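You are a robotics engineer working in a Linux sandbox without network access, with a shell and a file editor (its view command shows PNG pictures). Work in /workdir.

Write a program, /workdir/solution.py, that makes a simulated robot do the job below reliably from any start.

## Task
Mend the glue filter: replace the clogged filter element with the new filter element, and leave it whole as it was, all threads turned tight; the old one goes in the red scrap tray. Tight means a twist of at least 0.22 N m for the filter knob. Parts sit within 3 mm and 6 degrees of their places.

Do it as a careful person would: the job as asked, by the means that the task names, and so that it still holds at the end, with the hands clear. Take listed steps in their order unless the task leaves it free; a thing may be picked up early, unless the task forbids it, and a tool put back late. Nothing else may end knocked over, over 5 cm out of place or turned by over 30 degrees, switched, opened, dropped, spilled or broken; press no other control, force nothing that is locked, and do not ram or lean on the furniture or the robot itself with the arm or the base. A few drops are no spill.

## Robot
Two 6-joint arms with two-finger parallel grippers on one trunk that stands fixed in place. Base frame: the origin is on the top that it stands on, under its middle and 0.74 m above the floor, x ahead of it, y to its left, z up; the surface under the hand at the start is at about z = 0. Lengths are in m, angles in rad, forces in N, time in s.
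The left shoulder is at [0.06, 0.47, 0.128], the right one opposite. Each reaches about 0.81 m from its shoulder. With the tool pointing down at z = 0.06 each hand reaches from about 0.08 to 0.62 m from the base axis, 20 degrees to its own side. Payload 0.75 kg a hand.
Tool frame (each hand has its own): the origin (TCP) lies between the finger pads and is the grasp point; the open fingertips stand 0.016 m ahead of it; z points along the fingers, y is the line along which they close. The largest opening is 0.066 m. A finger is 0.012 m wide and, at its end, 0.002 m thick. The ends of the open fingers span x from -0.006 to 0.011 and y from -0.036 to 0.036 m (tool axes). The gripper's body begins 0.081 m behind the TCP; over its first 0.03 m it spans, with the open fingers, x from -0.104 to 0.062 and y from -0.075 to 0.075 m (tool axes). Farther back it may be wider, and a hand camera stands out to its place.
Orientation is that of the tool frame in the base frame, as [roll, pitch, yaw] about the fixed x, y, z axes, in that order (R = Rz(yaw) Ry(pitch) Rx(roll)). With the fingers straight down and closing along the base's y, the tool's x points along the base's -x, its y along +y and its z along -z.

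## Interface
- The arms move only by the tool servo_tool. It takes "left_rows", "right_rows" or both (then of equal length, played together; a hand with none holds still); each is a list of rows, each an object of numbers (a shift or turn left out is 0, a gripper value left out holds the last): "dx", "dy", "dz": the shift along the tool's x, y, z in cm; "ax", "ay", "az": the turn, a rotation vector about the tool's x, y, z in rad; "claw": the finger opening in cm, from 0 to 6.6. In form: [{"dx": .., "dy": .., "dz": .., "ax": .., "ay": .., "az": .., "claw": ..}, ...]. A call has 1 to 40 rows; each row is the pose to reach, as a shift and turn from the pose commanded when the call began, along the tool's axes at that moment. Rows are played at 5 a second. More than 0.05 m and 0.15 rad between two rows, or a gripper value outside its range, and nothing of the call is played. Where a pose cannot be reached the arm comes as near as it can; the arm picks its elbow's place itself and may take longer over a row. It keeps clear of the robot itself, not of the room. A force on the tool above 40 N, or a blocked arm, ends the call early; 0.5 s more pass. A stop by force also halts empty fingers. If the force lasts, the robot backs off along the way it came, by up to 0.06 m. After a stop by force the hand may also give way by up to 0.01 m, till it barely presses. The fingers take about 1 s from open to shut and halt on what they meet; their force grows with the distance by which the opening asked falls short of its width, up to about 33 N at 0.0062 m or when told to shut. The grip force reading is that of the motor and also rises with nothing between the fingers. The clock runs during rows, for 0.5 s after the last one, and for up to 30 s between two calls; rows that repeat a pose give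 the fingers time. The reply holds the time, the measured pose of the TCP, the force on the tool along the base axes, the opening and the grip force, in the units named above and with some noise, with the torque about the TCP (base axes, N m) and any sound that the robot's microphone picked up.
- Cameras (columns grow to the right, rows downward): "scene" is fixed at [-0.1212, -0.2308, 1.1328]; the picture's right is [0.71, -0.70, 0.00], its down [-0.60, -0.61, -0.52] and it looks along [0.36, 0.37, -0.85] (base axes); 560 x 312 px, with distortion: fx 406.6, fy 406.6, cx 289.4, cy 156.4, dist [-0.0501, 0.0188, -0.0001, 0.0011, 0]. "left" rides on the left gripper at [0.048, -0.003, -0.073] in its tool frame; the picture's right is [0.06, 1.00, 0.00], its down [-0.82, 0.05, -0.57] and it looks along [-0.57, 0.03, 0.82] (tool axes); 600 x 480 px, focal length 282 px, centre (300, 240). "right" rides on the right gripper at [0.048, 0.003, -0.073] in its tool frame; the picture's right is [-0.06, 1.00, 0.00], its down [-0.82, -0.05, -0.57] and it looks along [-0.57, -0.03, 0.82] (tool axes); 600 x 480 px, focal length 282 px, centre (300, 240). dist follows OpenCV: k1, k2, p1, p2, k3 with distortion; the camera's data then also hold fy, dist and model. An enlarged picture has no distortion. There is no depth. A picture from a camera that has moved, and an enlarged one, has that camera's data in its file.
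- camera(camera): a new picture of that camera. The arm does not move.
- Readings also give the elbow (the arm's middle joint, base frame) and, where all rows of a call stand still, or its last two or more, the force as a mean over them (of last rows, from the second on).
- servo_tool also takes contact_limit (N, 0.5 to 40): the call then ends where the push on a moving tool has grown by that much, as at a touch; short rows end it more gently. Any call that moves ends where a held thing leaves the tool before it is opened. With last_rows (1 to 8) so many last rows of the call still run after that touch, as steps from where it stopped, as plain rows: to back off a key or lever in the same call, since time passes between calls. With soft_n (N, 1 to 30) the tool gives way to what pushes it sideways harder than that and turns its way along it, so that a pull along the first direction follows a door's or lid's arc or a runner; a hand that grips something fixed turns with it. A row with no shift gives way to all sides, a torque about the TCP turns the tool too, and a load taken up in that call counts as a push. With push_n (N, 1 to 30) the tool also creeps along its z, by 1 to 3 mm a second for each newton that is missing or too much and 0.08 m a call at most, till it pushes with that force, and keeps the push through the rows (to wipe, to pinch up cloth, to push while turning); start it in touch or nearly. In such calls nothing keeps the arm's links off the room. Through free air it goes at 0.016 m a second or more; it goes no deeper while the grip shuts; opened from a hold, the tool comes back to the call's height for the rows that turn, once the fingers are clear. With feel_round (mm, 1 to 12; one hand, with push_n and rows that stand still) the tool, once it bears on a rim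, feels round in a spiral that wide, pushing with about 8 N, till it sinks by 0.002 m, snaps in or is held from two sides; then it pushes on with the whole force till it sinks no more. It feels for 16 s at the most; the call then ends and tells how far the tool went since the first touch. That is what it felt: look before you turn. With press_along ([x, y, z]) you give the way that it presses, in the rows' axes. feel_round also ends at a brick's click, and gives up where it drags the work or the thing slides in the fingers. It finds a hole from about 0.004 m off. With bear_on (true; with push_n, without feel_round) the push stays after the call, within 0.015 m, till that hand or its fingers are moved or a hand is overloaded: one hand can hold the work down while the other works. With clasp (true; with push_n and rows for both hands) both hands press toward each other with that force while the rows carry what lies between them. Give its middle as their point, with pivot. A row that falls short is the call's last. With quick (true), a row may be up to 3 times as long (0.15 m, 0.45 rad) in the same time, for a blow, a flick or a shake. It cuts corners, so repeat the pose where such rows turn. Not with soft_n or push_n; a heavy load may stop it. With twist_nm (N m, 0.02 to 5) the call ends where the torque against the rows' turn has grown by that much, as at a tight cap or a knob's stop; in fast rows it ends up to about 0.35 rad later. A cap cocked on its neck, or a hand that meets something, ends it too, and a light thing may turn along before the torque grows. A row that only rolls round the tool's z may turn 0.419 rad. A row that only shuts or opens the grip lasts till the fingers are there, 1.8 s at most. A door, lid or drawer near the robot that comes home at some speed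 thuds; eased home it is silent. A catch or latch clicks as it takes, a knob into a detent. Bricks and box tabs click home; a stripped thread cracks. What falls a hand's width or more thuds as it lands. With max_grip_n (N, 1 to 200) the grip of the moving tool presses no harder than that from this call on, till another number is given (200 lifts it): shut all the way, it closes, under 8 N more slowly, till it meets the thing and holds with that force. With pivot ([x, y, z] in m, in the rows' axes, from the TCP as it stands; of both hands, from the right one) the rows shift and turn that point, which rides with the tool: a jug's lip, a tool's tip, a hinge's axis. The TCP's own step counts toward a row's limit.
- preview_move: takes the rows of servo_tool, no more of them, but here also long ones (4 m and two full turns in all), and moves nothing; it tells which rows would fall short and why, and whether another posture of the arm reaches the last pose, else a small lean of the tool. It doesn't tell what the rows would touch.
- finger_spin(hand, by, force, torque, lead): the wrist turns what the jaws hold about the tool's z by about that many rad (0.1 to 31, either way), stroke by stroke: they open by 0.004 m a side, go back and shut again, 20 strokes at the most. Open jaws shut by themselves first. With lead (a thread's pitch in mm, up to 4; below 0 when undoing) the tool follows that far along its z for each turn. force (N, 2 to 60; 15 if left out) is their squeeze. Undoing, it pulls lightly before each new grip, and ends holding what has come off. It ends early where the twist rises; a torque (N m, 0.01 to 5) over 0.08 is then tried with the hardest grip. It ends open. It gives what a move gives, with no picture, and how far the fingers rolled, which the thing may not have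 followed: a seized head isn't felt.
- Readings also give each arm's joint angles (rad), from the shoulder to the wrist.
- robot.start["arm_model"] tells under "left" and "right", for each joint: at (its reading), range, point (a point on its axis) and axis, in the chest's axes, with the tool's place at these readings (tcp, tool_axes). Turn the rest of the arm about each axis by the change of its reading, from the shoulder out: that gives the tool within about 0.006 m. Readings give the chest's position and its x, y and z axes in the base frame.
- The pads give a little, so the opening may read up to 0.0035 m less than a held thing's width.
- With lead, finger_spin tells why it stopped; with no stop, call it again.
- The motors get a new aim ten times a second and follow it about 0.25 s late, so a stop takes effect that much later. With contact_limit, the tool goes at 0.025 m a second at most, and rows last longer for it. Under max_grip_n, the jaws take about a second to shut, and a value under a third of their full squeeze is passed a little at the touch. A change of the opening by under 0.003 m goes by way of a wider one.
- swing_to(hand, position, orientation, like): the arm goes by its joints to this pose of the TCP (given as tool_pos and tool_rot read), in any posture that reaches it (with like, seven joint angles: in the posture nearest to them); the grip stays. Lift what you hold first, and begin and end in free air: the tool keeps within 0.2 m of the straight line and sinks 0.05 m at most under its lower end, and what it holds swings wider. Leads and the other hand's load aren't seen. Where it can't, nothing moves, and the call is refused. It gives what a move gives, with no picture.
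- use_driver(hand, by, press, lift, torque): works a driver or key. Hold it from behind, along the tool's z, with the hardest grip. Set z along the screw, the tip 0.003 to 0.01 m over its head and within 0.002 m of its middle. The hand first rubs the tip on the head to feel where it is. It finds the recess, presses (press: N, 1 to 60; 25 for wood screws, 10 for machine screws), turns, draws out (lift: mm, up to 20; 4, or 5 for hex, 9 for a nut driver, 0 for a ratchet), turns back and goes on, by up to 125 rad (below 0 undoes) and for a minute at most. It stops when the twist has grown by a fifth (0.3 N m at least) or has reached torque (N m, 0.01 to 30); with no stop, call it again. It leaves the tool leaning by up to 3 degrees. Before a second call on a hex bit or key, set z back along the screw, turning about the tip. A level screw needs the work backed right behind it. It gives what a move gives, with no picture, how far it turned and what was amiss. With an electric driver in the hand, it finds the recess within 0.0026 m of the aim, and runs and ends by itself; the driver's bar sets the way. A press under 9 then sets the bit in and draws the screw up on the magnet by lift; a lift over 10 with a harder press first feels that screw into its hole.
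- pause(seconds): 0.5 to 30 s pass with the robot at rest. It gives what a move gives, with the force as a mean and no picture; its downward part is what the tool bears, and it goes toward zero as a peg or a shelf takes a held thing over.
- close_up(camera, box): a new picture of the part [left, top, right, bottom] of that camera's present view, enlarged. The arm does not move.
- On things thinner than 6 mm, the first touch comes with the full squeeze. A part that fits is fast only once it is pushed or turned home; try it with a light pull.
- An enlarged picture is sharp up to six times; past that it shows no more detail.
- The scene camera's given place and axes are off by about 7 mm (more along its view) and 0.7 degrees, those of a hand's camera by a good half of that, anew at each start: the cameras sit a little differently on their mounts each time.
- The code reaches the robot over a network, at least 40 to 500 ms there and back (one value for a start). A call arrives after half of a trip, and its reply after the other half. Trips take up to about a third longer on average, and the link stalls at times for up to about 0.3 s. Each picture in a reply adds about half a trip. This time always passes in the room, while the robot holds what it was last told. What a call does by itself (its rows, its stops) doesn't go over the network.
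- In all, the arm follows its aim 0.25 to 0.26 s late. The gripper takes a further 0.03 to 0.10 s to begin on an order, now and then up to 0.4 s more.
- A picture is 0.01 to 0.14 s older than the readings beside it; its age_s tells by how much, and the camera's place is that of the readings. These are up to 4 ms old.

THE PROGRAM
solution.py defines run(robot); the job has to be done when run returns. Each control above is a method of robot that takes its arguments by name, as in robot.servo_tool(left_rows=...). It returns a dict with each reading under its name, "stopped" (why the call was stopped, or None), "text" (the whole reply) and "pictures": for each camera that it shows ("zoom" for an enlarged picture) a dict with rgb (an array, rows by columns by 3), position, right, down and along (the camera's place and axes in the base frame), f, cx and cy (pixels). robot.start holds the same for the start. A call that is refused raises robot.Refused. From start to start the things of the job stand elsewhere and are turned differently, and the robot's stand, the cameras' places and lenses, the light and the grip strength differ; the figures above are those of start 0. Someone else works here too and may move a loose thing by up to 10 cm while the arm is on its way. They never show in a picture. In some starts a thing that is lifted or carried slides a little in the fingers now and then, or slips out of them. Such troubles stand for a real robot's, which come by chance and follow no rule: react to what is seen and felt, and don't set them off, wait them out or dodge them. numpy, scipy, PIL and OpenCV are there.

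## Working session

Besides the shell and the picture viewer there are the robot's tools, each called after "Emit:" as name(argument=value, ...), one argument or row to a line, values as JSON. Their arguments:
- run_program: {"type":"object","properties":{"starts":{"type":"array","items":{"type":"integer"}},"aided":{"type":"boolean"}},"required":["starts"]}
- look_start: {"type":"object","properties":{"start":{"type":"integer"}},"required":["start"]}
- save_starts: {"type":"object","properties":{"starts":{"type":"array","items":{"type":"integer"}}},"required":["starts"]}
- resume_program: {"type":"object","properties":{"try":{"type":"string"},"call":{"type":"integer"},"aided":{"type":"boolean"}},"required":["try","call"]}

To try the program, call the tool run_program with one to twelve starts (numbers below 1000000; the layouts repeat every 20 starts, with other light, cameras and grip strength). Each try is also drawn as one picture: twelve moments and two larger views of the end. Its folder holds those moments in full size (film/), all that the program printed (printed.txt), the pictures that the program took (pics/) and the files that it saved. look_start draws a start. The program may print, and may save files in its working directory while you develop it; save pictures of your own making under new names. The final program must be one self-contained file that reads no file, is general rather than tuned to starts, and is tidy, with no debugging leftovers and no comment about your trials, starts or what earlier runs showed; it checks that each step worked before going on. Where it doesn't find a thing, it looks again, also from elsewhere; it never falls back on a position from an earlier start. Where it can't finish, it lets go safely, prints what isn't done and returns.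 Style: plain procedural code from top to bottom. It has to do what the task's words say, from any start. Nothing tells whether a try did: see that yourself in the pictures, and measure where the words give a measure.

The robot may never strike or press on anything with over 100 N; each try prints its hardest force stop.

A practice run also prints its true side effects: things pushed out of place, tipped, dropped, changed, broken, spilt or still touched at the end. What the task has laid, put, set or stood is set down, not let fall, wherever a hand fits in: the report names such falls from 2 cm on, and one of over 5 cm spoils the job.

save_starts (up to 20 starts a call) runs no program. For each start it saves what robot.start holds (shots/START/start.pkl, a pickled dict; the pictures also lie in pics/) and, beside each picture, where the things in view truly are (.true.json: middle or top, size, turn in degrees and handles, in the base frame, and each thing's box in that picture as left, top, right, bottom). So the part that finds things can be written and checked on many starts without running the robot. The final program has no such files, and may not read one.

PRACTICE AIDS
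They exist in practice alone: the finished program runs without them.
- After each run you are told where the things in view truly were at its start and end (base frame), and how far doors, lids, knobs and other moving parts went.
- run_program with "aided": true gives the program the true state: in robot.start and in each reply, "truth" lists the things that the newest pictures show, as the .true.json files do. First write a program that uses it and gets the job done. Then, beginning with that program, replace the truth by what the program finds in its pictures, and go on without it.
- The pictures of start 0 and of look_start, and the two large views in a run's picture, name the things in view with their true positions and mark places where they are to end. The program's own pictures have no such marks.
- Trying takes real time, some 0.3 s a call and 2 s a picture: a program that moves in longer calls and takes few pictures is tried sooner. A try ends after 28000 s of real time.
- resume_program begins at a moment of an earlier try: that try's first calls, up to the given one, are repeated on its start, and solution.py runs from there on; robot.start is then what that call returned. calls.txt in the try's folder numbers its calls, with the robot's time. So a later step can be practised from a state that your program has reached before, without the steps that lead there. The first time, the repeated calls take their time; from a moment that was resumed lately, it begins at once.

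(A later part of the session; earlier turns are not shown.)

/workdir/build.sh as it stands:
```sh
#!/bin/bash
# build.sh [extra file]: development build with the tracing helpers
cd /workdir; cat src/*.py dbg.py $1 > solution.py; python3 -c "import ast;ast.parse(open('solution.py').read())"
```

Emit:
run_program(
  starts=[120,121,122,123,124,125,126,129],
  aided=true,
)

```text
start 120: the program ran to its end; ended at 884 s after 449 calls; force stops 0; side effects: none; picture: runs/038_start120/film.png
truly, at the start (base frame, m): new filter element middle [0.262, 0.026, 0.03], turned -3.0 degrees; filter housing middle [0.148, 0.02, 0.087], turned -90.0 degrees; filter knob middle [0.148, 0.02, 0.155], turned -90.0 degrees; red scrap tray top [0.248, 0.3, 0.004], turned -90.0 degrees; red scrap tray middle [0.248, 0.3, 0.018], turned -90.0 degrees; leaflet middle [0.435, -0.025, 0.133], turned -90.0 degrees
truly, at the end (base frame, m): filter housing middle [0.148, 0.021, 0.087], turned -90.0 degrees; filter knob middle [0.148, 0.02, 0.155], turned 154.0 degrees; clogged filter element middle [0.241, 0.302, 0.034], turned -53.0 degrees; red scrap tray top [0.248, 0.3, 0.004], turned -90.0 degrees; red scrap tray middle [0.248, 0.3, 0.018], turned -90.0 degrees
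#448 The filter has its new element and is tight; the old one is in the tray.

start 121: the program ran to its end; ended at 952 s after 414 calls; force stops 0; side effects: none; picture: runs/038_start121/film.png
truly, at the start (base frame, m): new filter element middle [0.107, -0.147, 0.03], turned -156.0 degrees; filter housing middle [0.148, 0.02, 0.087], turned -90.0 degrees; filter knob middle [0.148, 0.02, 0.155], turned -90.0 degrees; red scrap tray top [0.248, 0.3, 0.004], turned -90.0 degrees; red scrap tray middle [0.248, 0.3, 0.018], turned -90.0 degrees
truly, at the end (base frame, m): filter housing middle [0.148, 0.02, 0.087], turned -90.0 degrees; filter knob middle [0.148, 0.02, 0.155], turned 115.0 degrees; clogged filter element middle [0.245, 0.299, 0.034], turned -54.0 degrees; red scrap tray top [0.248, 0.3, 0.004], turned -90.0 degrees; red scrap tray middle [0.248, 0.3, 0.018], turned -90.0 degrees; leaflet middle [0.433, -0.09, 0.133], turned -75.0 degrees
#413 The filter has its new element and is tight; the old one is in the tray.

start 122: the program ran to its end; ended at 980 s after 414 calls; force stops 0; side effects: none; picture: runs/038_start122/film.png
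truly, at the start (base frame, m): new filter element middle [0.262, -0.022, 0.03], turned 98.0 degrees; filter housing middle [0.148, 0.02, 0.087], turned -90.0 degrees; filter knob middle [0.148, 0.02, 0.155], turned -90.0 degrees; red scrap tray top [0.248, 0.3, 0.004], turned -90.0 degrees; red scrap tray middle [0.248, 0.3, 0.018], turned -90.0 degrees
truly, at the end (base frame, m): filter housing middle [0.147, 0.019, 0.087], turned -90.0 degrees; filter knob middle [0.148, 0.02, 0.155], turned 141.0 degrees; clogged filter element middle [0.244, 0.3, 0.034], turned -53.0 degrees; red scrap tray top [0.248, 0.3, 0.004], turned -90.0 degrees; red scrap tray middle [0.248, 0.3, 0.018], turned -90.0 degrees
#413 The filter has its new element and is tight; the old one is in the tray.

start 123: the program ran to its end; ended at 768 s after 383 calls; force stops 0; side effects: none; picture: runs/038_start123/film.png
truly, at the start (base frame, m): new filter element middle [0.263, 0.131, 0.03], turned -152.0 degrees; filter housing middle [0.148, 0.07, 0.087], turned -90.0 degrees; filter knob middle [0.148, 0.07, 0.155], turned -90.0 degrees; red scrap tray top [0.248, 0.35, 0.004], turned -90.0 degrees; red scrap tray middle [0.248, 0.35, 0.018], turned -90.0 degrees; leaflet middle [0.465, 0.161, 0.133], turned -100.0 degrees
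truly, at the end (base frame, m): filter housing middle [0.148, 0.071, 0.087], turned -90.0 degrees; filter knob middle [0.148, 0.07, 0.155], turned 158.0 degrees; clogged filter element middle [0.25, 0.348, 0.034], turned -46.0 degrees; red scrap tray top [0.248, 0.35, 0.004], turned -90.0 degrees; red scrap tray middle [0.248, 0.35, 0.018], turned -90.0 degrees; leaflet middle [0.465, 0.161, 0.133], turned -100.0 degrees
#134    ! left 289.1 stopped in row 6 (left hand): the force on the tool changed by as much as was asked; the commanded pose now lies on the row's line, as
#382 The filter has its new element and is tight; the old one is in the tray.

start 124: the program ran to its end; ended at 767 s after 384 calls; force stops 0; side effects: none; picture: runs/038_start124/film.png
truly, at the start (base frame, m): new filter element middle [0.252, 0.031, 0.03], turned -153.0 degrees; filter housing middle [0.148, 0.02, 0.087], turned -90.0 degrees; filter knob middle [0.148, 0.02, 0.155], turned -90.0 degrees; red scrap tray top [0.248, 0.3, 0.004], turned -90.0 degrees; red scrap tray middle [0.248, 0.3, 0.018], turned -90.0 degrees; leaflet middle [0.412, -0.014, 0.133], turned -89.0 degrees
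truly, at the end (base frame, m): filter housing middle [0.148, 0.021, 0.087], turned -90.0 degrees; filter knob middle [0.148, 0.02, 0.155], turned 156.0 degrees; clogged filter element middle [0.245, 0.3, 0.034], turned -53.0 degrees; red scrap tray top [0.248, 0.3, 0.004], turned -90.0 degrees; red scrap tray middle [0.248, 0.3, 0.018], turned -90.0 degrees
#204 Trouble: the gasket is not where it was
#224    ! left 478.6 stopped in row 9 (left hand): the force on the tool changed by as much as was asked; the commanded pose now lies on the row's line, as
#383 The filter has its new element and is tight; the old one is in the tray.

start 125: the program ran to its end; ended at 993 s after 523 calls; force stops 0; side effects: none; picture: runs/038_start125/film.png
truly, at the start (base frame, m): new filter element middle [0.218, 0.114, 0.03], turned 170.0 degrees; filter housing middle [0.102, 0.03, 0.087], turned 90.0 degrees; filter knob middle [0.102, 0.03, 0.155], turned 90.0 degrees; red scrap tray top [0.002, -0.25, 0.004], turned 90.0 degrees; red scrap tray middle [0.002, -0.25, 0.018], turned 90.0 degrees
truly, at the end (base frame, m): filter housing middle [0.102, 0.03, 0.087], turned 20.0 degrees; fibre washer middle [0.102, 0.03, 0.141], turned 88.0 degrees; filter knob middle [0.102, 0.03, 0.155], turned 46.0 degrees; clogged filter element middle [-0.001, -0.243, 0.034], turned 111.0 degrees; red scrap tray top [0.002, -0.25, 0.004], turned 90.0 degrees
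#521 The filter has its new element and is tight; the old one is in the tray.

start 126: the program ran to its end; ended at 756 s after 378 calls; force stops 0; side effects: none; picture: runs/038_start126/film.png
truly, at the start (base frame, m): new filter element middle [0.198, -0.09, 0.03], turned -125.0 degrees; filter housing middle [0.148, 0.07, 0.087], turned -90.0 degrees; filter knob middle [0.148, 0.07, 0.155], turned -90.0 degrees; red scrap tray top [0.248, 0.35, 0.004], turned -90.0 degrees; red scrap tray middle [0.248, 0.35, 0.018], turned -90.0 degrees
truly, at the end (base frame, m): filter housing middle [0.148, 0.07, 0.087], turned -88.0 degrees; filter knob middle [0.148, 0.07, 0.155], turned 111.0 degrees; clogged filter element middle [0.247, 0.35, 0.034], turned -49.0 degrees; red scrap tray top [0.248, 0.35, 0.004], turned -90.0 degrees; red scrap tray middle [0.248, 0.35, 0.018], turned -90.0 degrees
#171    ! left 367.7 stopped in row 6 (left hand): the force on the tool changed by as much as was asked; the commanded pose now lies on the row's line, as
#173    ! left 369.9 stopped in row 3 (left hand): the force on the tool changed by as much as was asked; the commanded pose now lies on the row's line, as
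#377 The filter has its new element and is tight; the old one is in the tray.

start 129: the program ran to its end; ended at 889 s after 466 calls; force stops 0; side effects: none; picture: runs/038_start129/film.png
truly, at the start (base frame, m): new filter element middle [0.238, 0.086, 0.03], turned 150.0 degrees; filter housing middle [0.102, 0.03, 0.087], turned 90.0 degrees; filter knob middle [0.102, 0.03, 0.155], turned 90.0 degrees; red scrap tray top [0.002, -0.25, 0.004], turned 90.0 degrees; red scrap tray middle [0.002, -0.25, 0.018], turned 90.0 degrees
truly, at the end (base frame, m): filter housing middle [0.103, 0.029, 0.087], turned 21.0 degrees; fibre washer middle [0.102, 0.031, 0.141], turned 90.0 degrees; filter knob middle [0.102, 0.03, 0.155], turned -88.0 degrees; clogged filter element middle [-0.006, -0.243, 0.034], turned 112.0 degrees; red scrap tray top [0.002, -0.25, 0.004], turned 90.0 degrees
#465 The filter has its new element and is tight; the old one is in the tray.
```

View /workdir/runs/038_start125/film.png

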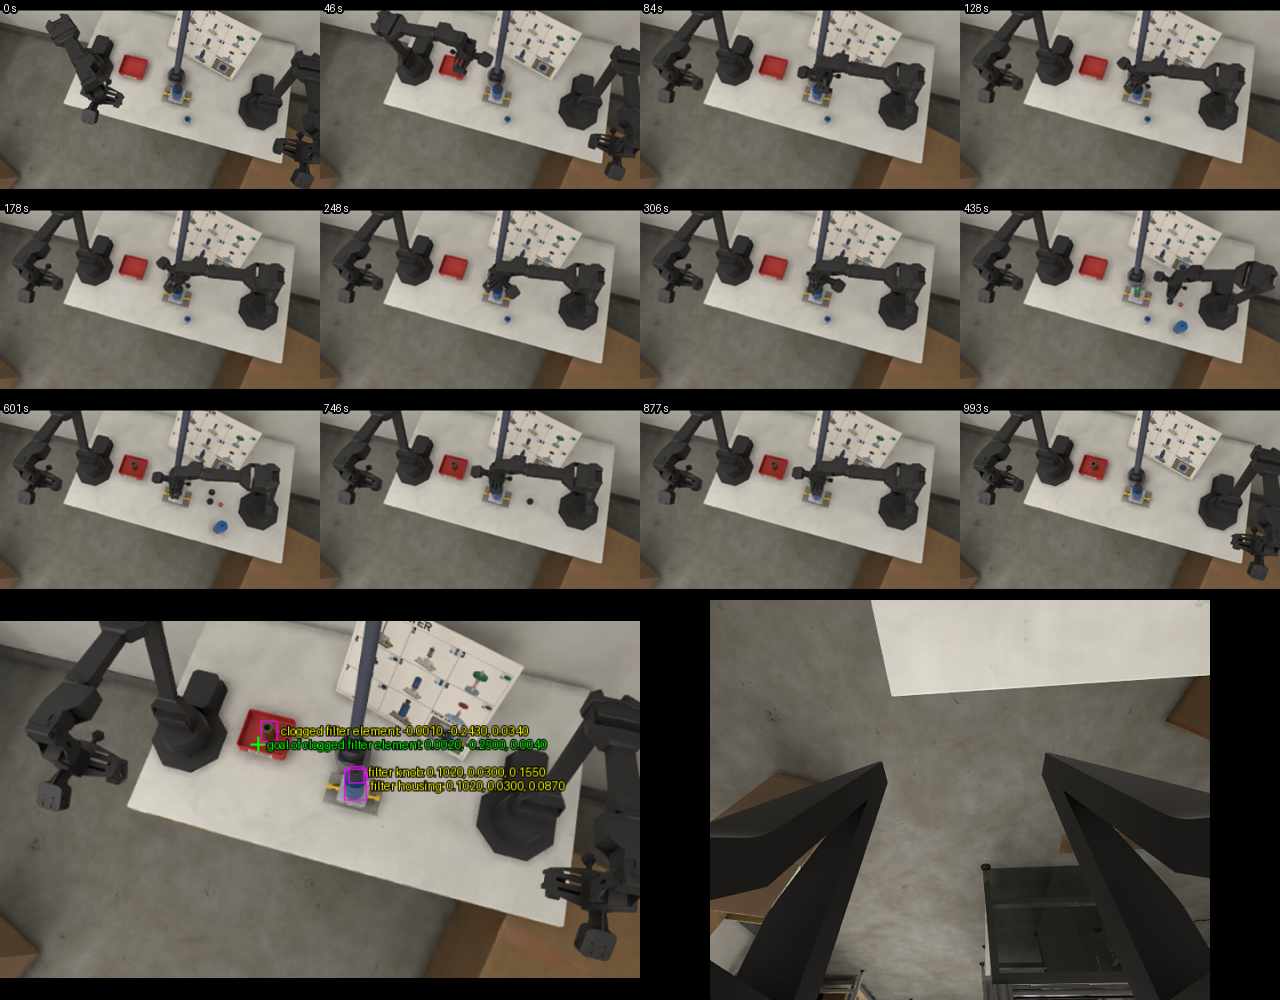

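```bash
cd /workdir && for s in 120 121 122 123 124 125 126 129; do echo == $s; grep -E "^tighten|^screwed" runs/038_start$s/log.txt | tail -7 | sed -E 's/ p \[.*tilt \[[^]]*\]//' | cut -c1-150; done
```

```text
== 120
tighten left t 856.6 w 33.9 g 32.9 F [-0.2, 2.5, -1.3] M [-0.05, -0.03, 0.21] 
tighten left t 857.6 w 33.9 g 32.8 F [0.0, -1.3, 0.4] M [0.03, -0.04, 0.23] 
tighten left t 858.5 w 33.9 g 33.0 F [0.7, -0.8, 0.3] M [-0.02, 0.0, 0.32] 
tighten left t 859.5 w 33.9 g 32.9 F [0.2, 1.7, 0.5] M [-0.14, -0.06, 0.32] 
tighten left t 860.5 w 33.9 g 32.6 F [0.2, -1.9, 1.0] M [-0.15, -0.06, 0.36] 
tighten left t 861.5 w 33.9 g 33.2 F [-0.6, -2.3, 0.1] M [-0.2, -0.02, 0.38] 
tighten left t 862.4 w 33.9 g 33.0 F [1.2, -4.2, 0.4] M [0.26, 0.03, 0.39] 
== 121
screwed 145.5 left t 866.4 w 34.9 g 32.9 F [1.1, -0.9, -0.2] M [-0.23, 0.21, 0.06] 
screwed 144.4 left t 884.0 w 33.8 g 31.5 F [0.0, -4.3, 1.2] M [-0.02, 0.15, 0.04] 
screwed 143.3 left t 903.7 w 34.6 g 33.0 F [-0.1, 3.9, -0.4] M [-0.2, 0.25, 0.06] 
screwed 143.0 left t 920.7 w 34.9 g 32.7 F [0.5, -1.8, 1.0] M [-0.13, -0.02, 0.0] 
tighten left t 927.2 w 34.2 g 33.0 F [0.0, -6.0, 2.0] M [0.29, 0.16, 0.37] 
tighten left t 928.5 w 34.2 g 32.9 F [-0.2, -2.9, -0.5] M [0.28, 0.05, 0.41] 
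tighten left t 929.8 w 34.2 g 32.8 F [1.6, -3.0, 0.2] M [0.13, 0.07, 0.39] 
== 122
screwed 145.7 left t 889.2 w 34.3 g 33.3 F [-0.1, -4.6, 0.7] M [0.24, -0.22, 0.04] 
screwed 144.5 left t 907.7 w 33.8 g 33.5 F [2.2, -4.0, 0.3] M [0.15, 0.2, 0.01] 
screwed 143.4 left t 925.6 w 34.7 g 33.0 F [1.1, -1.7, -0.6] M [0.07, 0.26, 0.05] 
screwed 143.0 left t 945.5 w 33.8 g 32.9 F [-0.5, 0.3, -0.7] M [-0.25, -0.07, 0.01] 
tighten left t 952.8 w 34.0 g 32.7 F [-0.2, -4.2, 0.4] M [0.04, 0.11, 0.34] 
tighten left t 954.1 w 34.0 g 33.2 F [-0.3, -3.6, -0.4] M [-0.1, 0.13, 0.38] 
tighten left t 955.5 w 34.0 g 32.7 F [0.0, -6.7, 4.5] M [0.09, 0.11, 0.44] 
== 123
screwed 143.0 left t 735.8 w 33.8 g 32.8 F [1.0, 0.0, 0.0] M [-0.32, -0.17, 0.13] 
tighten left t 741.1 w 34.0 g 33.3 F [-0.5, -0.5, 0.1] M [-0.16, 0.04, 0.3] 
tighten left t 742.1 w 34.0 g 33.0 F [-0.6, -0.9, -1.0] M [-0.1, 0.01, 0.37] 
tighten left t 743.2 w 33.8 g 33.0 F [-0.8, 0.8, 0.3] M [0.01, -0.03, 0.39] 
tighten left t 744.2 w 33.8 g 33.1 F [0.5, 2.2, -1.5] M [-0.19, 0.01, 0.34] 
tighten left t 745.2 w 33.8 g 32.5 F [0.4, -1.8, 0.0] M [0.15, 0.06, 0.44] 
tighten left t 746.3 w 33.8 g 33.2 F [-0.6, -0.7, -1.0] M [-0.18, -0.01, 0.42] 
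== 124
screwed 145.5 left t 694.0 w 34.8 g 33.1 F [0.3, -1.7, 0.9] M [0.19, -0.03, 0.06] 
screwed 144.4 left t 709.6 w 34.0 g 32.5 F [0.0, -2.4, -0.1] M [0.0, 0.2, 0.06] 
screwed 143.3 left t 724.6 w 34.2 g 33.1 F [0.5, -2.6, -0.3] M [0.05, 0.25, 0.06] 
screwed 143.0 left t 738.9 w 34.8 g 33.1 F [-1.6, 1.6, 1.3] M [-0.27, -0.13, -0.04] 
tighten left t 746.3 w 34.8 g 32.8 F [-1.1, -1.7, 1.8] M [0.18, -0.02, 0.34] 
tighten left t 747.3 w 34.8 g 33.9 F [0.1, -1.8, 1.4] M [0.2, 0.02, 0.39] 
tighten left t 748.3 w 34.8 g 33.1 F [0.1, -1.4, 1.4] M [0.24, 0.02, 0.43] 
== 125
screwed 143.0 left t 938.0 w 34.0 g 33.5 F [0.8, -7.0, 7.2] M [0.37, 0.37, 0.08] 
screwed 143.0 left t 948.6 w 34.7 g 32.7 F [1.3, -1.4, -0.4] M [-0.23, 0.27, -0.01] 
tighten left t 954.3 w 34.7 g 32.7 F [-0.3, -4.7, 3.1] M [0.29, -0.17, 0.35] 
tighten left t 955.4 w 34.7 g 32.9 F [0.6, -4.9, 4.8] M [0.45, -0.16, 0.38] 
tighten left t 956.5 w 34.7 g 32.8 F [-0.4, -2.5, -0.3] M [0.4, -0.23, 0.37] 
tighten left t 957.5 w 34.7 g 33.2 F [0.9, -3.8, 4.6] M [0.36, -0.16, 0.43] 
tighten left t 958.6 w 34.7 g 33.1 F [-0.4, -0.9, 0.4] M [0.31, -0.26, 0.42] 
== 126
screwed 145.0 left t 677.2 w 34.9 g 31.0 F [0.1, -3.4, 0.7] M [0.25, -0.07, 0.01] 
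screwed 143.9 left t 694.7 w 34.2 g 30.9 F [1.6, -2.8, 0.1] M [0.11, 0.18, 0.05] 
screwed 143.0 left t 712.5 w 34.0 g 31.0 F [0.2, -1.9, 0.8] M [0.2, -0.3, 0.04] 
screwed 143.0 left t 729.1 w 34.9 g 31.5 F [-1.1, 2.4, -0.1] M [-0.28, -0.05, -0.02] 
tighten left t 734.5 w 33.7 g 31.0 F [0.8, -3.5, 4.2] M [0.33, -0.01, 0.35] 
tighten left t 735.5 w 33.7 g 31.2 F [0.6, -2.3, 0.5] M [0.25, -0.04, 0.4] 
tighten left t 736.5 w 33.7 g 31.1 F [0.0, -2.3, 2.1] M [0.41, 0.02, 0.39] 
== 129
screwed 145.1 left t 804.2 w 34.3 g 30.0 F [0.8, -6.2, 3.0] M [-0.03, 0.28, 0.05] 
screwed 144.4 left t 815.5 w 34.0 g 30.7 F [0.7, -4.7, 0.2] M [0.38, 0.34, 0.02] 
screwed 143.7 left t 829.2 w 34.8 g 30.2 F [1.7, -7.4, 0.9] M [-0.05, 0.24, 0.03] 
screwed 143.0 left t 841.9 w 34.3 g 29.8 F [0.9, 1.8, 2.9] M [0.43, 0.34, 0.05] 
screwed 143.0 left t 853.8 w 33.8 g 30.0 F [0.9, -5.8, 0.2] M [0.08, -0.03, 0.09] 
tighten left t 862.0 w 34.8 g 29.8 F [0.9, -1.8, -0.5] M [-0.08, -0.06, 0.46] 
tighten left t 862.9 w 34.8 g 29.9 F [0.8, 0.1, 0.7] M [-0.15, -0.05, 0.44] 
```

```bash
cd /workdir && ./build.sh e7.py && ls runs | head -30; ls v | head -50
```

```text
026_start10
026_start15
026_start17
026_start2
026_start4
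026_start5
026_start6
026_start7
026_start9
027_start15
028_start5
029_start5
030_start10
031_start10
032_start25
032_start28
032_start30
032_start31
032_start32
032_start33
032_start35
032_start40
032_start45
032_start50
033_start21
033_start23
033_start29
033_start34
033_start36
033_start37
a.png
b.png
```

Emit:
run_program(
  starts=[130,131,132,133,134,135,136,145],
  aided=true,
)

```text
start 130: the program ran to its end; ended at 847 s after 417 calls; force stops 0; side effects: none; picture: runs/039_start130/film.png
truly, at the start (base frame, m): new filter element middle [0.054, -0.165, 0.03], turned -135.0 degrees; filter housing middle [0.148, 0.02, 0.087], turned -90.0 degrees; filter knob middle [0.148, 0.02, 0.155], turned -90.0 degrees; red scrap tray top [0.248, 0.3, 0.004], turned -90.0 degrees; red scrap tray middle [0.248, 0.3, 0.018], turned -90.0 degrees; leaflet middle [0.398, -0.048, 0.133], turned -97.0 degrees
truly, at the end (base frame, m): filter housing middle [0.148, 0.019, 0.087], turned -90.0 degrees; filter knob middle [0.148, 0.02, 0.155], turned 147.0 degrees; clogged filter element middle [0.247, 0.3, 0.034], turned -71.0 degrees; red scrap tray top [0.248, 0.3, 0.004], turned -90.0 degrees; red scrap tray middle [0.248, 0.3, 0.018], turned -90.0 degrees
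#186 The test drops the old element from [0.149 0.017 0.17 ]
#187    ! left 403.5 None ['heard: thud']
#188 Trouble: the old element has left the fingers
#416 The filter has its new element and is tight; the old one is in the tray.

start 131: the program ran to its end; ended at 736 s after 290 calls; force stops 0; side effects: none; picture: runs/039_start131/film.png
truly, at the start (base frame, m): new filter element middle [0.209, -0.196, 0.03], turned -21.0 degrees; filter housing middle [0.148, 0.02, 0.087], turned -90.0 degrees; filter knob middle [0.148, 0.02, 0.155], turned -90.0 degrees; red scrap tray top [0.248, 0.3, 0.004], turned -90.0 degrees; red scrap tray middle [0.248, 0.3, 0.018], turned -90.0 degrees; leaflet middle [0.501, -0.07, 0.133], turned -91.0 degrees
truly, at the end (base frame, m): new filter element middle [0.148, 0.02, 0.073], turned -4.0 degrees; element gasket middle [0.148, 0.02, 0.107], turned -70.0 degrees; end disc middle [0.148, 0.019, 0.118], turned -91.0 degrees; filter housing middle [-0.005, 0.119, 0.052], turned -133.0 degrees; fibre washer middle [0.084, 0.246, 0.003], turned -96.0 degrees; filter knob middle [0.119, 0.198, 0.012], turned -173.0 degrees; clogged filter element middle [0.248, 0.299, 0.034], turned -52.0 degrees; red scrap tray top [0.248, 0.3, 0.004], turned -90.0 degrees; red scrap tray middle [0.248, 0.3, 0.018], turned -90.0 degrees
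#166 The test drops the gasket from [0.048 0.231 0.021]
#168 Trouble: the gasket has left the fingers
#196 The test drops the new element from [0.167 0.03  0.175]
#197    ! right 499.4 None ['heard: thud']
#198 Trouble: the new element has left the fingers
#255 The test drops the housing from [0.231 0.119 0.126]
#256    ! left 640.7 None ['heard: thud']
#257 Trouble: the housing has left the fingers
#284 Trouble: row 1 steps farther than a row can; nothing moved
#285 Trouble: row 1 steps farther than a row can; nothing moved
#286 Trouble: row 1 steps farther than a row can; nothing moved
#287 Trouble: row 1 steps farther than a row can; nothing moved
#288 Trouble: row 1 steps farther than a row can; nothing moved
#289 Trouble: row 1 steps farther than a row can; nothing moved
#289 Stopped, as it went wrong too often with the housing. Not done: putting on the housing, putting on the washer, putting on the knob, tightening the kno
#290 The left arm stays where it is: row 1 steps farther than a row can; nothing moved

start 132: the program ran to its end; ended at 1145 s after 435 calls; force stops 0; side effects: none; picture: runs/039_start132/film.png
truly, at the start (base frame, m): new filter element middle [0.098, -0.131, 0.03], turned 96.0 degrees; filter housing middle [0.148, 0.02, 0.087], turned -90.0 degrees; filter knob middle [0.148, 0.02, 0.155], turned -90.0 degrees; red scrap tray top [0.248, 0.3, 0.004], turned -90.0 degrees; red scrap tray middle [0.248, 0.3, 0.018], turned -90.0 degrees; leaflet middle [0.44, -0.019, 0.133], turned -94.0 degrees
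truly, at the end (base frame, m): new filter element middle [0.148, 0.02, 0.073], turned 94.0 degrees; end disc middle [0.081, 0.25, 0.007], turned -97.0 degrees; filter housing middle [0.247, 0.14, 0.052], turned -94.0 degrees; filter knob middle [0.116, 0.202, 0.012], turned -171.0 degrees; clogged filter element middle [0.242, 0.291, 0.034], turned -49.0 degrees; red scrap tray middle [0.248, 0.3, 0.018], turned -90.0 degrees
#127 The test drops the washer from [0.069 0.14  0.104]
#128    ! left 303.1 None ['heard: thud']
#129 Trouble: the washer has left the fingers
#171 The test drops the gasket from [0.111 0.081 0.159]
#172    ! left 415.4 None ['heard: thud']
#173 Trouble: the gasket has left the fingers
#239 The test drops the gasket from [0.156 0.017 0.166]
#240    ! left 584.4 None ['heard: thud']
#241 Trouble: the gasket has left the fingers
#274 Trouble: the gasket is nowhere to be seen
#306 Trouble: the gasket is nowhere to be seen
#338 Trouble: the gasket is nowhere to be seen
#370 Trouble: the gasket is nowhere to be seen
#402 Trouble: the gasket is nowhere to be seen
#434 Trouble: the gasket is nowhere to be seen
#434 Stopped, as it went wrong too often with the gasket. Not done: putting on the gasket, putting on the disc, putting on the housing, putting on the wash

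start 133: the program ran to its end; ended at 886 s after 397 calls; force stops 0; side effects: none; picture: runs/039_start133/film.png
truly, at the start (base frame, m): new filter element middle [0.245, 0.086, 0.03], turned 99.0 degrees; filter housing middle [0.148, 0.02, 0.087], turned -90.0 degrees; filter knob middle [0.148, 0.02, 0.155], turned -90.0 degrees; red scrap tray top [0.248, 0.3, 0.004], turned -90.0 degrees; red scrap tray middle [0.248, 0.3, 0.018], turned -90.0 degrees
truly, at the end (base frame, m): filter housing middle [0.147, 0.02, 0.087], turned 164.0 degrees; fibre washer middle [0.19, 0.499, 0.012], turned -123.0 degrees; filter knob middle [0.108, 0.2, 0.012], turned -165.0 degrees; clogged filter element middle [0.246, 0.3, 0.034], turned -53.0 degrees; red scrap tray top [0.248, 0.3, 0.004], turned -90.0 degrees; red scrap tray middle [0.248, 0.3, 0.018], turned -90.0 degrees
#155 The test drops the disc from [0.054 0.148 0.087]
#156    ! left 350.9 None ['heard: thud']
#157 Trouble: the disc has left the fingers
#176    ! left 399.3 stopped in row 12 (left hand): the held thing left the tool; the commanded pose is now the measured one []
#177 Trouble: the gasket has left the fingers
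#299    ! left 655.0 stopped in row 12 (left hand): the held thing left the tool; the commanded pose is now the measured one []
#300 Trouble: the housing has left the fingers
#362    ! left 813.8 stopped in row 6 (left hand): the held thing left the tool; the commanded pose is now the measured one ['heard: thud']
#363 Trouble: the washer has left the fingers
#391 Trouble: the left arm did not get through (None)
#392 Trouble: row 1 steps farther than a row can; nothing moved
#393 Trouble: row 1 steps farther than a row can; nothing moved
#394 Trouble: row 1 steps farther than a row can; nothing moved
#395 Trouble: row 1 steps farther than a row can; nothing moved
#396 Trouble: row 1 steps farther than a row can; nothing moved
#396 Stopped, as it went wrong too often with the washer. Not done: putting on the washer, putting on the knob, tightening the knob, a last look into the t
#397 The left arm stays where it is: row 1 steps farther than a row can; nothing moved

start 134: the program ran to its end; ended at 1216 s after 413 calls; force stops 0; side effects: none; picture: runs/039_start134/film.png
truly, at the start (base frame, m): new filter element middle [0.291, 0.023, 0.03], turned 38.0 degrees; filter housing middle [0.148, 0.02, 0.087], turned -90.0 degrees; filter knob middle [0.148, 0.02, 0.155], turned -90.0 degrees; red scrap tray top [0.248, 0.3, 0.004], turned -90.0 degrees; red scrap tray middle [0.248, 0.3, 0.018], turned -90.0 degrees; leaflet middle [0.486, 0.009, 0.133], turned -95.0 degrees
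truly, at the end (base frame, m): new filter element middle [0.291, 0.023, 0.03], turned 38.0 degrees; filter housing middle [0.148, 0.02, 0.087], turned -90.0 degrees; fibre washer middle [0.17, 0.27, 0.003], turned -39.0 degrees; filter knob middle [0.111, 0.203, 0.012], turned -166.0 degrees; red scrap tray top [0.248, 0.3, 0.004], turned -90.0 degrees; red scrap tray middle [0.248, 0.3, 0.018], turned -90.0 degrees
#127    ! left 330.7 stopped in row 6 (left hand): the held thing left the tool; the commanded pose is now the measured one []
#128 Trouble: the washer has left the fingers
#177 Trouble: the washer does not stay where it is
#224 Trouble: the washer does not stay where it is
#271 Trouble: the washer does not stay where it is
#318 Trouble: the washer does not stay where it is
#365 Trouble: the washer does not stay where it is
#412 Trouble: the washer does not stay where it is
#412 Stopped, as it went wrong too often with the washer. Not done: taking off the washer, taking off the housing, taking off the disc, taking off the gask

start 135: the program ran to its end; ended at 1265 s after 602 calls; force stops 0; side effects: none; picture: runs/039_start135/film.png
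truly, at the start (base frame, m): new filter element middle [0.292, -0.32, 0.03], turned -49.0 degrees; filter housing middle [0.148, 0.02, 0.087], turned -90.0 degrees; filter knob middle [0.148, 0.02, 0.155], turned -90.0 degrees; red scrap tray top [0.248, 0.3, 0.004], turned -90.0 degrees; leaflet middle [0.48, 0.144, 0.133], turned -105.0 degrees; red scrap tray middle [0.248, 0.3, 0.018], turned -90.0 degrees
truly, at the end (base frame, m): filter housing middle [0.148, 0.019, 0.087], turned -90.0 degrees; filter knob middle [0.148, 0.02, 0.155], turned 136.0 degrees; clogged filter element middle [0.242, 0.301, 0.034], turned -53.0 degrees; red scrap tray top [0.248, 0.3, 0.004], turned -90.0 degrees; red scrap tray middle [0.248, 0.3, 0.018], turned -90.0 degrees; leaflet middle [0.488, 0.142, 0.133], turned -103.0 degrees
#153 The test drops the knob from [0.124 0.062 0.17 ]
#154    ! left 306.9 None ['heard: thud']
#155 Trouble: the knob has left the fingers
#235 The test drops the washer from [0.136 0.016 0.171]
#237 Trouble: the washer has left the fingers
#263 The test drops the housing from [0.234 0.116 0.019]
#265 Trouble: the left arm did not get through (test drop)
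#323 The test drops the new element from [ 0.221 -0.178  0.138]
#324    ! right 715.7 None ['heard: thud']
#325 Trouble: the new element has left the fingers
#370 The test drops the gasket from [0.121 0.038 0.173]
#372 Trouble: the gasket has left the fingers
#453 The test drops the housing from [0.135 0.016 0.159]
#455 Trouble: the housing has left the fingers
#468 The test drops the washer from [0.135 0.018 0.165]
#470 Trouble: the washer has left the fingers
#601 The filter has its new element and is tight; the old one is in the tray.

start 136: the program ran to its end; ended at 1297 s after 530 calls; force stops 0; side effects: none; picture: runs/039_start136/film.png
truly, at the start (base frame, m): new filter element middle [0.129, -0.149, 0.03], turned -164.0 degrees; filter housing middle [0.148, 0.02, 0.087], turned -90.0 degrees; fibre washer middle [0.148, 0.02, 0.141], turned -90.0 degrees; filter knob middle [0.148, 0.02, 0.155], turned -90.0 degrees; red scrap tray top [0.248, 0.3, 0.004], turned -90.0 degrees; red scrap tray middle [0.248, 0.3, 0.018], turned -90.0 degrees; leaflet middle [0.433, -0.033, 0.133], turned -92.0 degrees
truly, at the end (base frame, m): filter housing middle [0.148, 0.02, 0.087], turned -7.0 degrees; fibre washer middle [0.148, 0.02, 0.141], turned -93.0 degrees; filter knob middle [0.148, 0.02, 0.155], turned 56.0 degrees; clogged filter element middle [0.251, 0.325, 0.034], turned -54.0 degrees; red scrap tray top [0.247, 0.334, 0.004], turned -84.0 degrees; red scrap tray middle [0.247, 0.334, 0.018], turned -84.0 degrees
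#158 The test drops the housing from [0.253 0.125 0.067]
#160 Trouble: the housing has left the fingers
#238 The test drops the new element from [ 0.138 -0.067  0.142]
#239    ! right 627.8 None ['heard: thud']
#240 Trouble: the new element has left the fingers
#332 The test drops the disc from [0.156 0.163 0.015]
#334 Trouble: the disc has left the fingers
#529 The filter has its new element and is tight; the old one is in the tray.

start 145: the program ran to its end; ended at 795 s after 384 calls; force stops 0; side effects: none; picture: runs/039_start145/film.png
truly, at the start (base frame, m): new filter element middle [0.218, 0.114, 0.03], turned 170.0 degrees; filter housing middle [0.102, 0.03, 0.087], turned 90.0 degrees; filter knob middle [0.102, 0.03, 0.155], turned 90.0 degrees; red scrap tray top [0.002, -0.25, 0.004], turned 90.0 degrees; red scrap tray middle [0.002, -0.25, 0.018], turned 90.0 degrees
truly, at the end (base frame, m): new filter element middle [0.102, 0.03, 0.073], turned 151.0 degrees; element gasket middle [0.102, 0.03, 0.107], turned 33.0 degrees; end disc middle [0.102, 0.03, 0.118], turned 89.0 degrees; filter housing middle [-0.048, 0.131, 0.052], turned 23.0 degrees; fibre washer middle [0.084, 0.209, 0.003], turned 78.0 degrees; filter knob middle [0.106, 0.149, 0.012], turned 125.0 degrees; clogged filter element middle [0.002, -0.24, 0.034], turned -170.0 degrees; red scrap tray top [0.002, -0.25, 0.004], turned 90.0 degrees; leaflet middle [-0.237, 0.133, 0.133], turned 76.0 degrees; red scrap tray middle [0.002, -0.25, 0.018], turned 90.0 degrees
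#146 The test drops the knob from [0.09  0.125 0.142]
#147    ! left 261.3 None ['heard: thud']
#148 Trouble: the knob has left the fingers
#182 The test drops the housing from [0.217 0.274 0.034]
#184 Trouble: the left arm did not get through (test drop)
#207    ! left 408.1 stopped in row 9 (left hand): the held thing left the tool; the commanded pose is now the measured one []
#208 Trouble: the housing has left the fingers
#228    ! left 462.8 None ['the left forearm leant on something, up to 6 N']
#229    ! left 465.2 None ['the left forearm leant on something, up to 6 N']
#273 The test drops the old element from [ 0.009 -0.18   0.159]
#274    ! right 575.3 None ['heard: thud']
#275 Trouble: the old element has left the fingers
#376 Trouble: the left arm did not get through (None)
#378 Trouble: row 1 steps farther than a row can; nothing moved
#379 Trouble: row 1 steps farther than a row can; nothing moved
#380 Trouble: row 1 steps farther than a row can; nothing moved
#381 Trouble: row 1 steps farther than a row can; nothing moved
#382 Trouble: row 1 steps farther than a row can; nothing moved
#383 Trouble: row 1 steps farther than a row can; nothing moved
#383 Stopped, as it went wrong too often with the housing. Not done: putting on the housing, putting on the washer, putting on the knob, tightening the kno
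#384 The left arm stays where it is: row 1 steps farther than a row can; nothing moved
```

```bash
cd /workdir && grep -v "guess" runs/039_start131/log.txt | tail -42 | cut -c1-220; tail -22 runs/039_start131/calls.txt | cut -c1-200
```

```text
  see #246 disc on rod foot [169.4  32.2 111. ] moved [  0.4  -0.3 -23. ] tilt [-0.1  0.2] share 0.90 TRUE [0.148, 0.019, 0.118] foot [0.111, 0.125] tilt 0
== putting on the disc: call 246
  stock housing 0.79 [263. 157.   0.] 2.1
  see #250 housing on table foot [262.6 159.2   0.3] moved [0.  1.7 0.3] tilt [ 0.1 -0.1] share 0.70 TRUE [0.248, 0.141, 0.052] foot [0.0, 0.104] tilt 0
   hover left t 625.9 miss [-0.2 -1.9 84.6] deg [ 0.   0.1 -0. ] F [0.5, -1.6, 0.2]
   down left t 632.1 miss [-0.2 -0.7 -0.8] deg [ 0.1  0.3 -0.1] F [0.7, -1.4, -0.9]
   settled left t 632.1 miss [-0.2 -0.7 -0.8] deg [ 0.1  0.3 -0.1] F [0.7, -1.4, -0.9]
grip left t 633.9 p [263.2 155.4  53. ] tilt [-0.23  0.06] w 52.6 g 32.9 F [1.1, -2.6, 0.6] M [0.05, -0.05, -0.05] 
  see #253 housing held foot [262.2 158.8   0.7] moved [-0.3 -0.3  0.7] tilt [0.  0.1] share 0.68 TRUE [0.247, 0.141, 0.052] foot [0.0, 0.104] tilt 0
  hold [ 3.4 -0.2 52.4] [ 0.2 -0.2]
lifted left t 636.7 p [263.1 155.6  64.7] tilt [-0.42  0.43] w 52.6 g 32.4 F [1.0, -1.6, -1.6] M [-0.01, 0.09, 0.03] 
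The test drops the housing from [0.231 0.119 0.126]
   ! left 640.7 None ['heard: thud']
Trouble: the housing has left the fingers
  see #262 housing missing foot [379.  199.3  31.4] moved [ 49.   18.5 -20.6] tilt [-51.4 -25.4] share 0.83 TRUE [0.328, 0.158, 0.027] foot [-0.01, 0.064] tilt 90
  see #263 housing missing foot [ 470.6 -209.7  103.9] moved [  15.6 -168.5   51.9] tilt [-2.  -1.8] share 0.11 TRUE [0.328, 0.158, 0.027] foot [-0.01, 0.064] tilt 90
  see #264 housing missing foot [ 438.1 -123.6   78.2] moved [-12.5  44.1  26.2] tilt [ 25.1 -39.2] share 0.24 TRUE [0.328, 0.158, 0.027] foot [-0.01, 0.064] tilt 90
  see #265 housing missing foot [ 402.5 -128.   104. ] moved [-194.4  -15.6   52. ] tilt [-0.2 -0.2] share 0.12 TRUE [0.328, 0.158, 0.027] foot [-0.01, 0.064] tilt 90
  see #267 housing missing foot [295.  159.3  28.6] moved [-37.4 -17.   -2.8] tilt [51.9 24.1] share 0.99 TRUE [0.328, 0.158, 0.027] foot [-0.01, 0.064] tilt 90
  see #269 housing on table foot [296.6 157.7  27.9] moved [ 1.6 -1.6 -0.6] tilt [51.4 25.3] share 0.86 TRUE [0.328, 0.158, 0.027] foot [-0.01, 0.064] tilt 90
   hover left t 691.7 miss [-0.9 -0.2 48.8] deg [0.1 0.2 0.1] F [0.6, -0.4, -1.8]
   down left t 696.6 miss [-0.  -0.  -0.4] deg [ 0.1  0.1 -0.2] F [0.4, -1.9, 0.0]
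   settled left t 696.6 miss [-0.  -0.  -0.4] deg [ 0.1  0.1 -0.2] F [0.4, -1.9, 0.0]
grip left t 698.4 p [359.8 188.7  38.7] tilt [-15.36  -6.92] w 52.8 g 32.8 F [2.2, -0.8, 0.3] M [0.03, 0.15, -0.01] 
  see #272 housing held foot [296.1 157.3  26.9] moved [-0.5 -0.3 -1. ] tilt [51.4 25.4] share 0.88 TRUE [0.328, 0.159, 0.027] foot [-0.011, 0.064] tilt 90
  hold [-64.3   2.   32.1] [54.9 -1.6]
lifted left t 702.4 p [360.1 189.9  95.4] tilt [-15.65  -6.39] w 52.8 g 33.2 F [1.4, -1.5, -2.3] M [-0.01, 0.03, 0.02] 
  see #275 housing held foot [-18.6 130.8 122.6] moved [ 0.1  0.9 -0.5] tilt [11.4 -2.2] share 0.97 TRUE [-0.024, 0.124, 0.175] foot [0.117, 0.233] tilt 12
  hold [-64.8   1.1  32.4] [54.8 -1.4]
  bare 0 1581 0
   brought down left t 720.1 miss [ 1.  -0.2 -0.6] deg [-0.1  0.4  0.1] F [0.1, -1.4, -0.9]
  see #280 housing on table foot [ 12.4 124.4  -1. ] moved [-11.1   1.4  -1. ] tilt [-0.8  0.1] share 0.70 TRUE [-0.005, 0.119, 0.052] foot [0.0, 0.104] tilt 0
  stock knob 0.95 [129. 207.  -0.] 2.3
  stock housing 0.84 [ 11. 123.   0.] 2.0
Trouble: row 1 steps farther than a row can; nothing moved
Trouble: row 1 steps farther than a row can; nothing moved
Trouble: row 1 steps farther than a row can; nothing moved
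Trouble: row 1 steps farther than a row can; nothing moved
Trouble: row 1 steps farther than a row can; nothing moved
Trouble: row 1 steps farther than a row can; nothing moved
Stopped, as it went wrong too often with the housing. Not done: putting on the housing, putting on the washer, putting on the knob, tightening the knob, a last look into the tray.
The left arm stays where it is: row 1 steps farther than a row can; nothing moved
262 650.1 s close_up
263 654.5 s close_up
264 663.8 s close_up
265 672.0 s close_up
266 680.0 s servo_tool
267 680.4 s close_up
268 691.7 s servo_tool
269 692.0 s close_up
270 696.6 s servo_tool
271 698.4 s servo_tool
272 698.8 s close_up
273 702.4 s servo_tool
274 713.2 s servo_tool
275 713.6 s camera
276 717.4 s servo_tool
277 720.1 s servo_tool
278 721.5 s servo_tool
279 724.4 s servo_tool
280 724.7 s close_up
281 730.8 s servo_tool
282 731.9 s servo_tool
283 732.3 s camera
```

```bash
cd /workdir && grep -v "guess" runs/039_start133/log.txt | tail -32 | cut -c1-220; tail -14 runs/039_start133/calls.txt | cut -c1-200; echo; grep -v "guess" runs/039_start145/log.txt | tail -28 | cut -c1-220; tail -14 runs/039_start145/calls.txt | cut -c1-200
```

```text
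  see #344 washer on table foot [ 97.  260.9   0.6] moved [0.1 0.1 0.6] tilt [-0.   0.1] share 1.00 TRUE [0.097, 0.26, 0.003] foot [0.0, 0.005] tilt 0
   hover left t 776.7 miss [ 0.3 -0.3 23.3] deg [-0.1 -0.1  0.1] F [-0.3, -1.0, -0.1]
   down left t 779.6 miss [-0.  -0.5  1.3] deg [ 0.  -0.1  0.1] F [1.4, -1.2, 0.0]
   settled left t 779.6 miss [-0.  -0.5  1.3] deg [ 0.  -0.1  0.1] F [1.4, -1.2, 0.0]
grip left t 781.3 p [ 97.2 257.7  17.9] tilt [0.08 0.03] w 22.7 g 17.1 F [-0.1, -0.9, -0.3] M [0.09, 0.04, 0.01] 
  see #347 washer held foot [ 96.9 260.4  -0.8] moved [ 0.2 -0.5 -0.8] tilt [-0.7  2.9] share 0.94 TRUE [0.097, 0.26, 0.003] foot [0.0, 0.005] tilt 0
  hold [ 2.7  0.1 18.7] [ 3.  -0.1]
lifted left t 783.6 p [ 97.9 257.1  33.8] tilt [0.22 0.12] w 22.7 g 17.0 F [0.2, -1.3, -0.7] M [0.02, 0.01, 0.05] 
  see #350 washer held foot [147.2  19.5 166.8] moved [ 0.2 -0.6 -2.4] tilt [-0.5  1.7] share 1.00 TRUE [0.148, 0.02, 0.17] foot [0.167, 0.174] tilt 3
  hold [ 2.   0.2 21.1] [ 4.8 -0.2]
   before left t 791.2 miss [ 0.6 -0.2  0.6] deg [ 0.  -0.1  0.2] F [0.0, -0.5, 0.4]
   settled left t 802.7 miss [ 0.7 -1.   0.1] deg [-0.9  0.1 -0. ] F [-0.1, 0.6, -0.9]
   through left t 805.2 miss [ 0.   0.3 -0.3] deg [ 0.1 -0.   0. ] F [-0.6, 3.8, -2.1]
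  see #358 washer held foot [147.4  19.7 156.1] moved [-0.3 -0.6  3.3] tilt [-0.7  2.8] share 1.00 TRUE [0.148, 0.02, 0.158] foot [0.154, 0.162] tilt 7
  hold [ 1.7 -0.3 17.8] [ 7.8 -0.3]
   before left t 807.3 miss [ 0.6 -0.2 -0.1] deg [-0.2 -0.1  0.1] F [0.3, -1.5, 0.7]
   ! left 813.8 stopped in row 6 (left hand): the held thing left the tool; the commanded pose is now the measured one ['heard: thud']
Trouble: the washer has left the fingers
  see #367 washer missing foot [147.7  20.  137. ] moved [  0.   0. -11.] tilt [0. 0.] share 0.00 TRUE [0.19, 0.499, 0.012] foot [-0.005, 0.029] tilt 90
  see #372 washer missing foot [ 509.7 -370.1    0.7] moved [ 0.5 -3.  -1.8] tilt [0.2 0.7] share 0.29 TRUE [0.19, 0.499, 0.012] foot [-0.005, 0.029] tilt 90
  see #375 washer missing foot [ 540.  -426.5    7. ] moved [-1.9  2.3  4.5] tilt [ 0.3 -1. ] share 0.37 TRUE [0.19, 0.499, 0.012] foot [-0.005, 0.029] tilt 90
  see #378 washer missing foot [ 540.  -426.5    4.5] moved [0. 0. 0.] tilt [0. 0.] share 0.00 TRUE [0.19, 0.499, 0.012] foot [-0.005, 0.029] tilt 90
  see #387 washer missing foot [203.3 495.9  11.8] moved [ -1.2 -19.1   9.3] tilt [-46.5  33.4] share 1.00 TRUE [0.19, 0.499, 0.012] foot [-0.005, 0.029] tilt 90
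  see #390 washer missing foot [189.  501.3  17. ] moved [-12.3   3.9   5.3] tilt [ 47.4 -30.7] share 0.88 TRUE [0.19, 0.499, 0.012] foot [-0.005, 0.029] tilt 90
Trouble: the left arm did not get through (None)
Trouble: row 1 steps farther than a row can; nothing moved
Trouble: row 1 steps farther than a row can; nothing moved
Trouble: row 1 steps farther than a row can; nothing moved
Trouble: row 1 steps farther than a row can; nothing moved
Trouble: row 1 steps farther than a row can; nothing moved
Stopped, as it went wrong too often with the washer. Not done: putting on the washer, putting on the knob, tightening the knob, a last look into the tray.
The left arm stays where it is: row 1 steps farther than a row can; nothing moved
378 843.4 s close_up
379 846.7 s servo_tool
380 852.6 s servo_tool
381 852.8 s camera
382 855.7 s servo_tool
383 855.9 s camera
384 862.4 s servo_tool
385 868.5 s servo_tool
386 868.7 s camera
387 869.0 s close_up
388 876.7 s servo_tool
389 879.2 s servo_tool
390 879.4 s close_up
391 884.6 s servo_tool

  stock knob 0.79 [103. 146.   0.] 0.4
  see #361 disc on table foot [ 83.4 264.5  -0. ] moved [ 0.2  0.1 -0. ] tilt [-0.   0.1] share 1.00 TRUE [0.084, 0.268, 0.007] foot [0.0, 0.014] tilt 0
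   hover left t 764.2 miss [-0.8  0.2 25.3] deg [-0.   0.2  0.3] F [1.3, -0.3, -1.3]
   down left t 767.0 miss [-0.4 -0.1  1.1] deg [-0.   0.1 -0.3] F [0.5, 0.3, 0.0]
   settled left t 767.0 miss [-0.4 -0.1  1.1] deg [-0.   0.1 -0.3] F [0.5, 0.3, 0.0]
grip left t 768.4 p [ 83.4 261.5  22.9] tilt [ 0.17 -0.03] w 19.0 g 22.3 F [0.4, -1.5, 0.8] M [0.17, 0.05, 0.03] 
  see #364 disc held foot [ 83.  264.3   0.1] moved [-0.1 -0.2  0.1] tilt [-0.2  0.3] share 1.00 TRUE [0.084, 0.268, 0.007] foot [0.0, 0.014] tilt 0
  hold [ 2.9 -0.1 22.8] [0.3 0. ]
lifted left t 770.3 p [ 83.5 261.3  38.2] tilt [0.21 0.16] w 19.0 g 22.2 F [0.2, -0.1, -0.7] M [-0.02, 0.03, 0.07] 
  see #367 disc held foot [ 98.3  28.  166.8] moved [ 0.5  0.3 -0.3] tilt [-0.1 -0.4] share 1.00 TRUE [0.102, 0.032, 0.174] foot [0.167, 0.181] tilt 1
  hold [ 3.1  0.4 23.1] [ 0.2 -0. ]
   before left t 777.6 miss [ 1.1  1.  -0.1] deg [-0.1  0.1  0.2] F [-0.5, 3.2, -1.5]
   settled left t 779.8 miss [ 0.1 -0.5 -0.1] deg [-0.4  0.1  0.1] F [0.5, -4.1, 0.4]
   through left t 782.0 miss [ 0.3 -0.3 -0.5] deg [ 0.2 -0.2 -0.1] F [-1.0, 3.3, -2.1]
  see #371 disc held foot [ 98.   25.2 152.3] moved [-0.4 -0.4 -0.2] tilt [-0.3  0.1] share 1.00 TRUE [0.102, 0.029, 0.16] foot [0.153, 0.167] tilt 1
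  hold [ 2.7  0.  23.3] [ 0.5 -0.2]
   brought down left t 786.0 miss [ 0.2 -0.5 -0.2] deg [0.2 0.3 0.2] F [0.2, -2.2, 2.5]
  see #375 disc on rod foot [ 98.3  25.5 111. ] moved [  0.3  -0.4 -23. ] tilt [-0.1  0.1] share 0.90 TRUE [0.102, 0.03, 0.118] foot [0.111, 0.125] tilt 0
== putting on the disc: call 375
Trouble: the left arm did not get through (None)
Trouble: row 1 steps farther than a row can; nothing moved
Trouble: row 1 steps farther than a row can; nothing moved
Trouble: row 1 steps farther than a row can; nothing moved
Trouble: row 1 steps farther than a row can; nothing moved
Trouble: row 1 steps farther than a row can; nothing moved
Trouble: row 1 steps farther than a row can; nothing moved
Stopped, as it went wrong too often with the housing. Not done: putting on the housing, putting on the washer, putting on the knob, tightening the knob, a last look into the tray.
The left arm stays where it is: row 1 steps farther than a row can; nothing moved
364 768.4 s close_up
365 770.3 s servo_tool
366 775.9 s servo_tool
367 775.9 s close_up
368 777.6 s servo_tool
369 779.8 s servo_tool
370 782.0 s servo_tool
371 782.1 s close_up
372 786.0 s servo_tool
373 787.0 s servo_tool
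374 789.6 s servo_tool
375 789.7 s close_up
376 793.3 s servo_tool
377 794.3 s servo_tool
```

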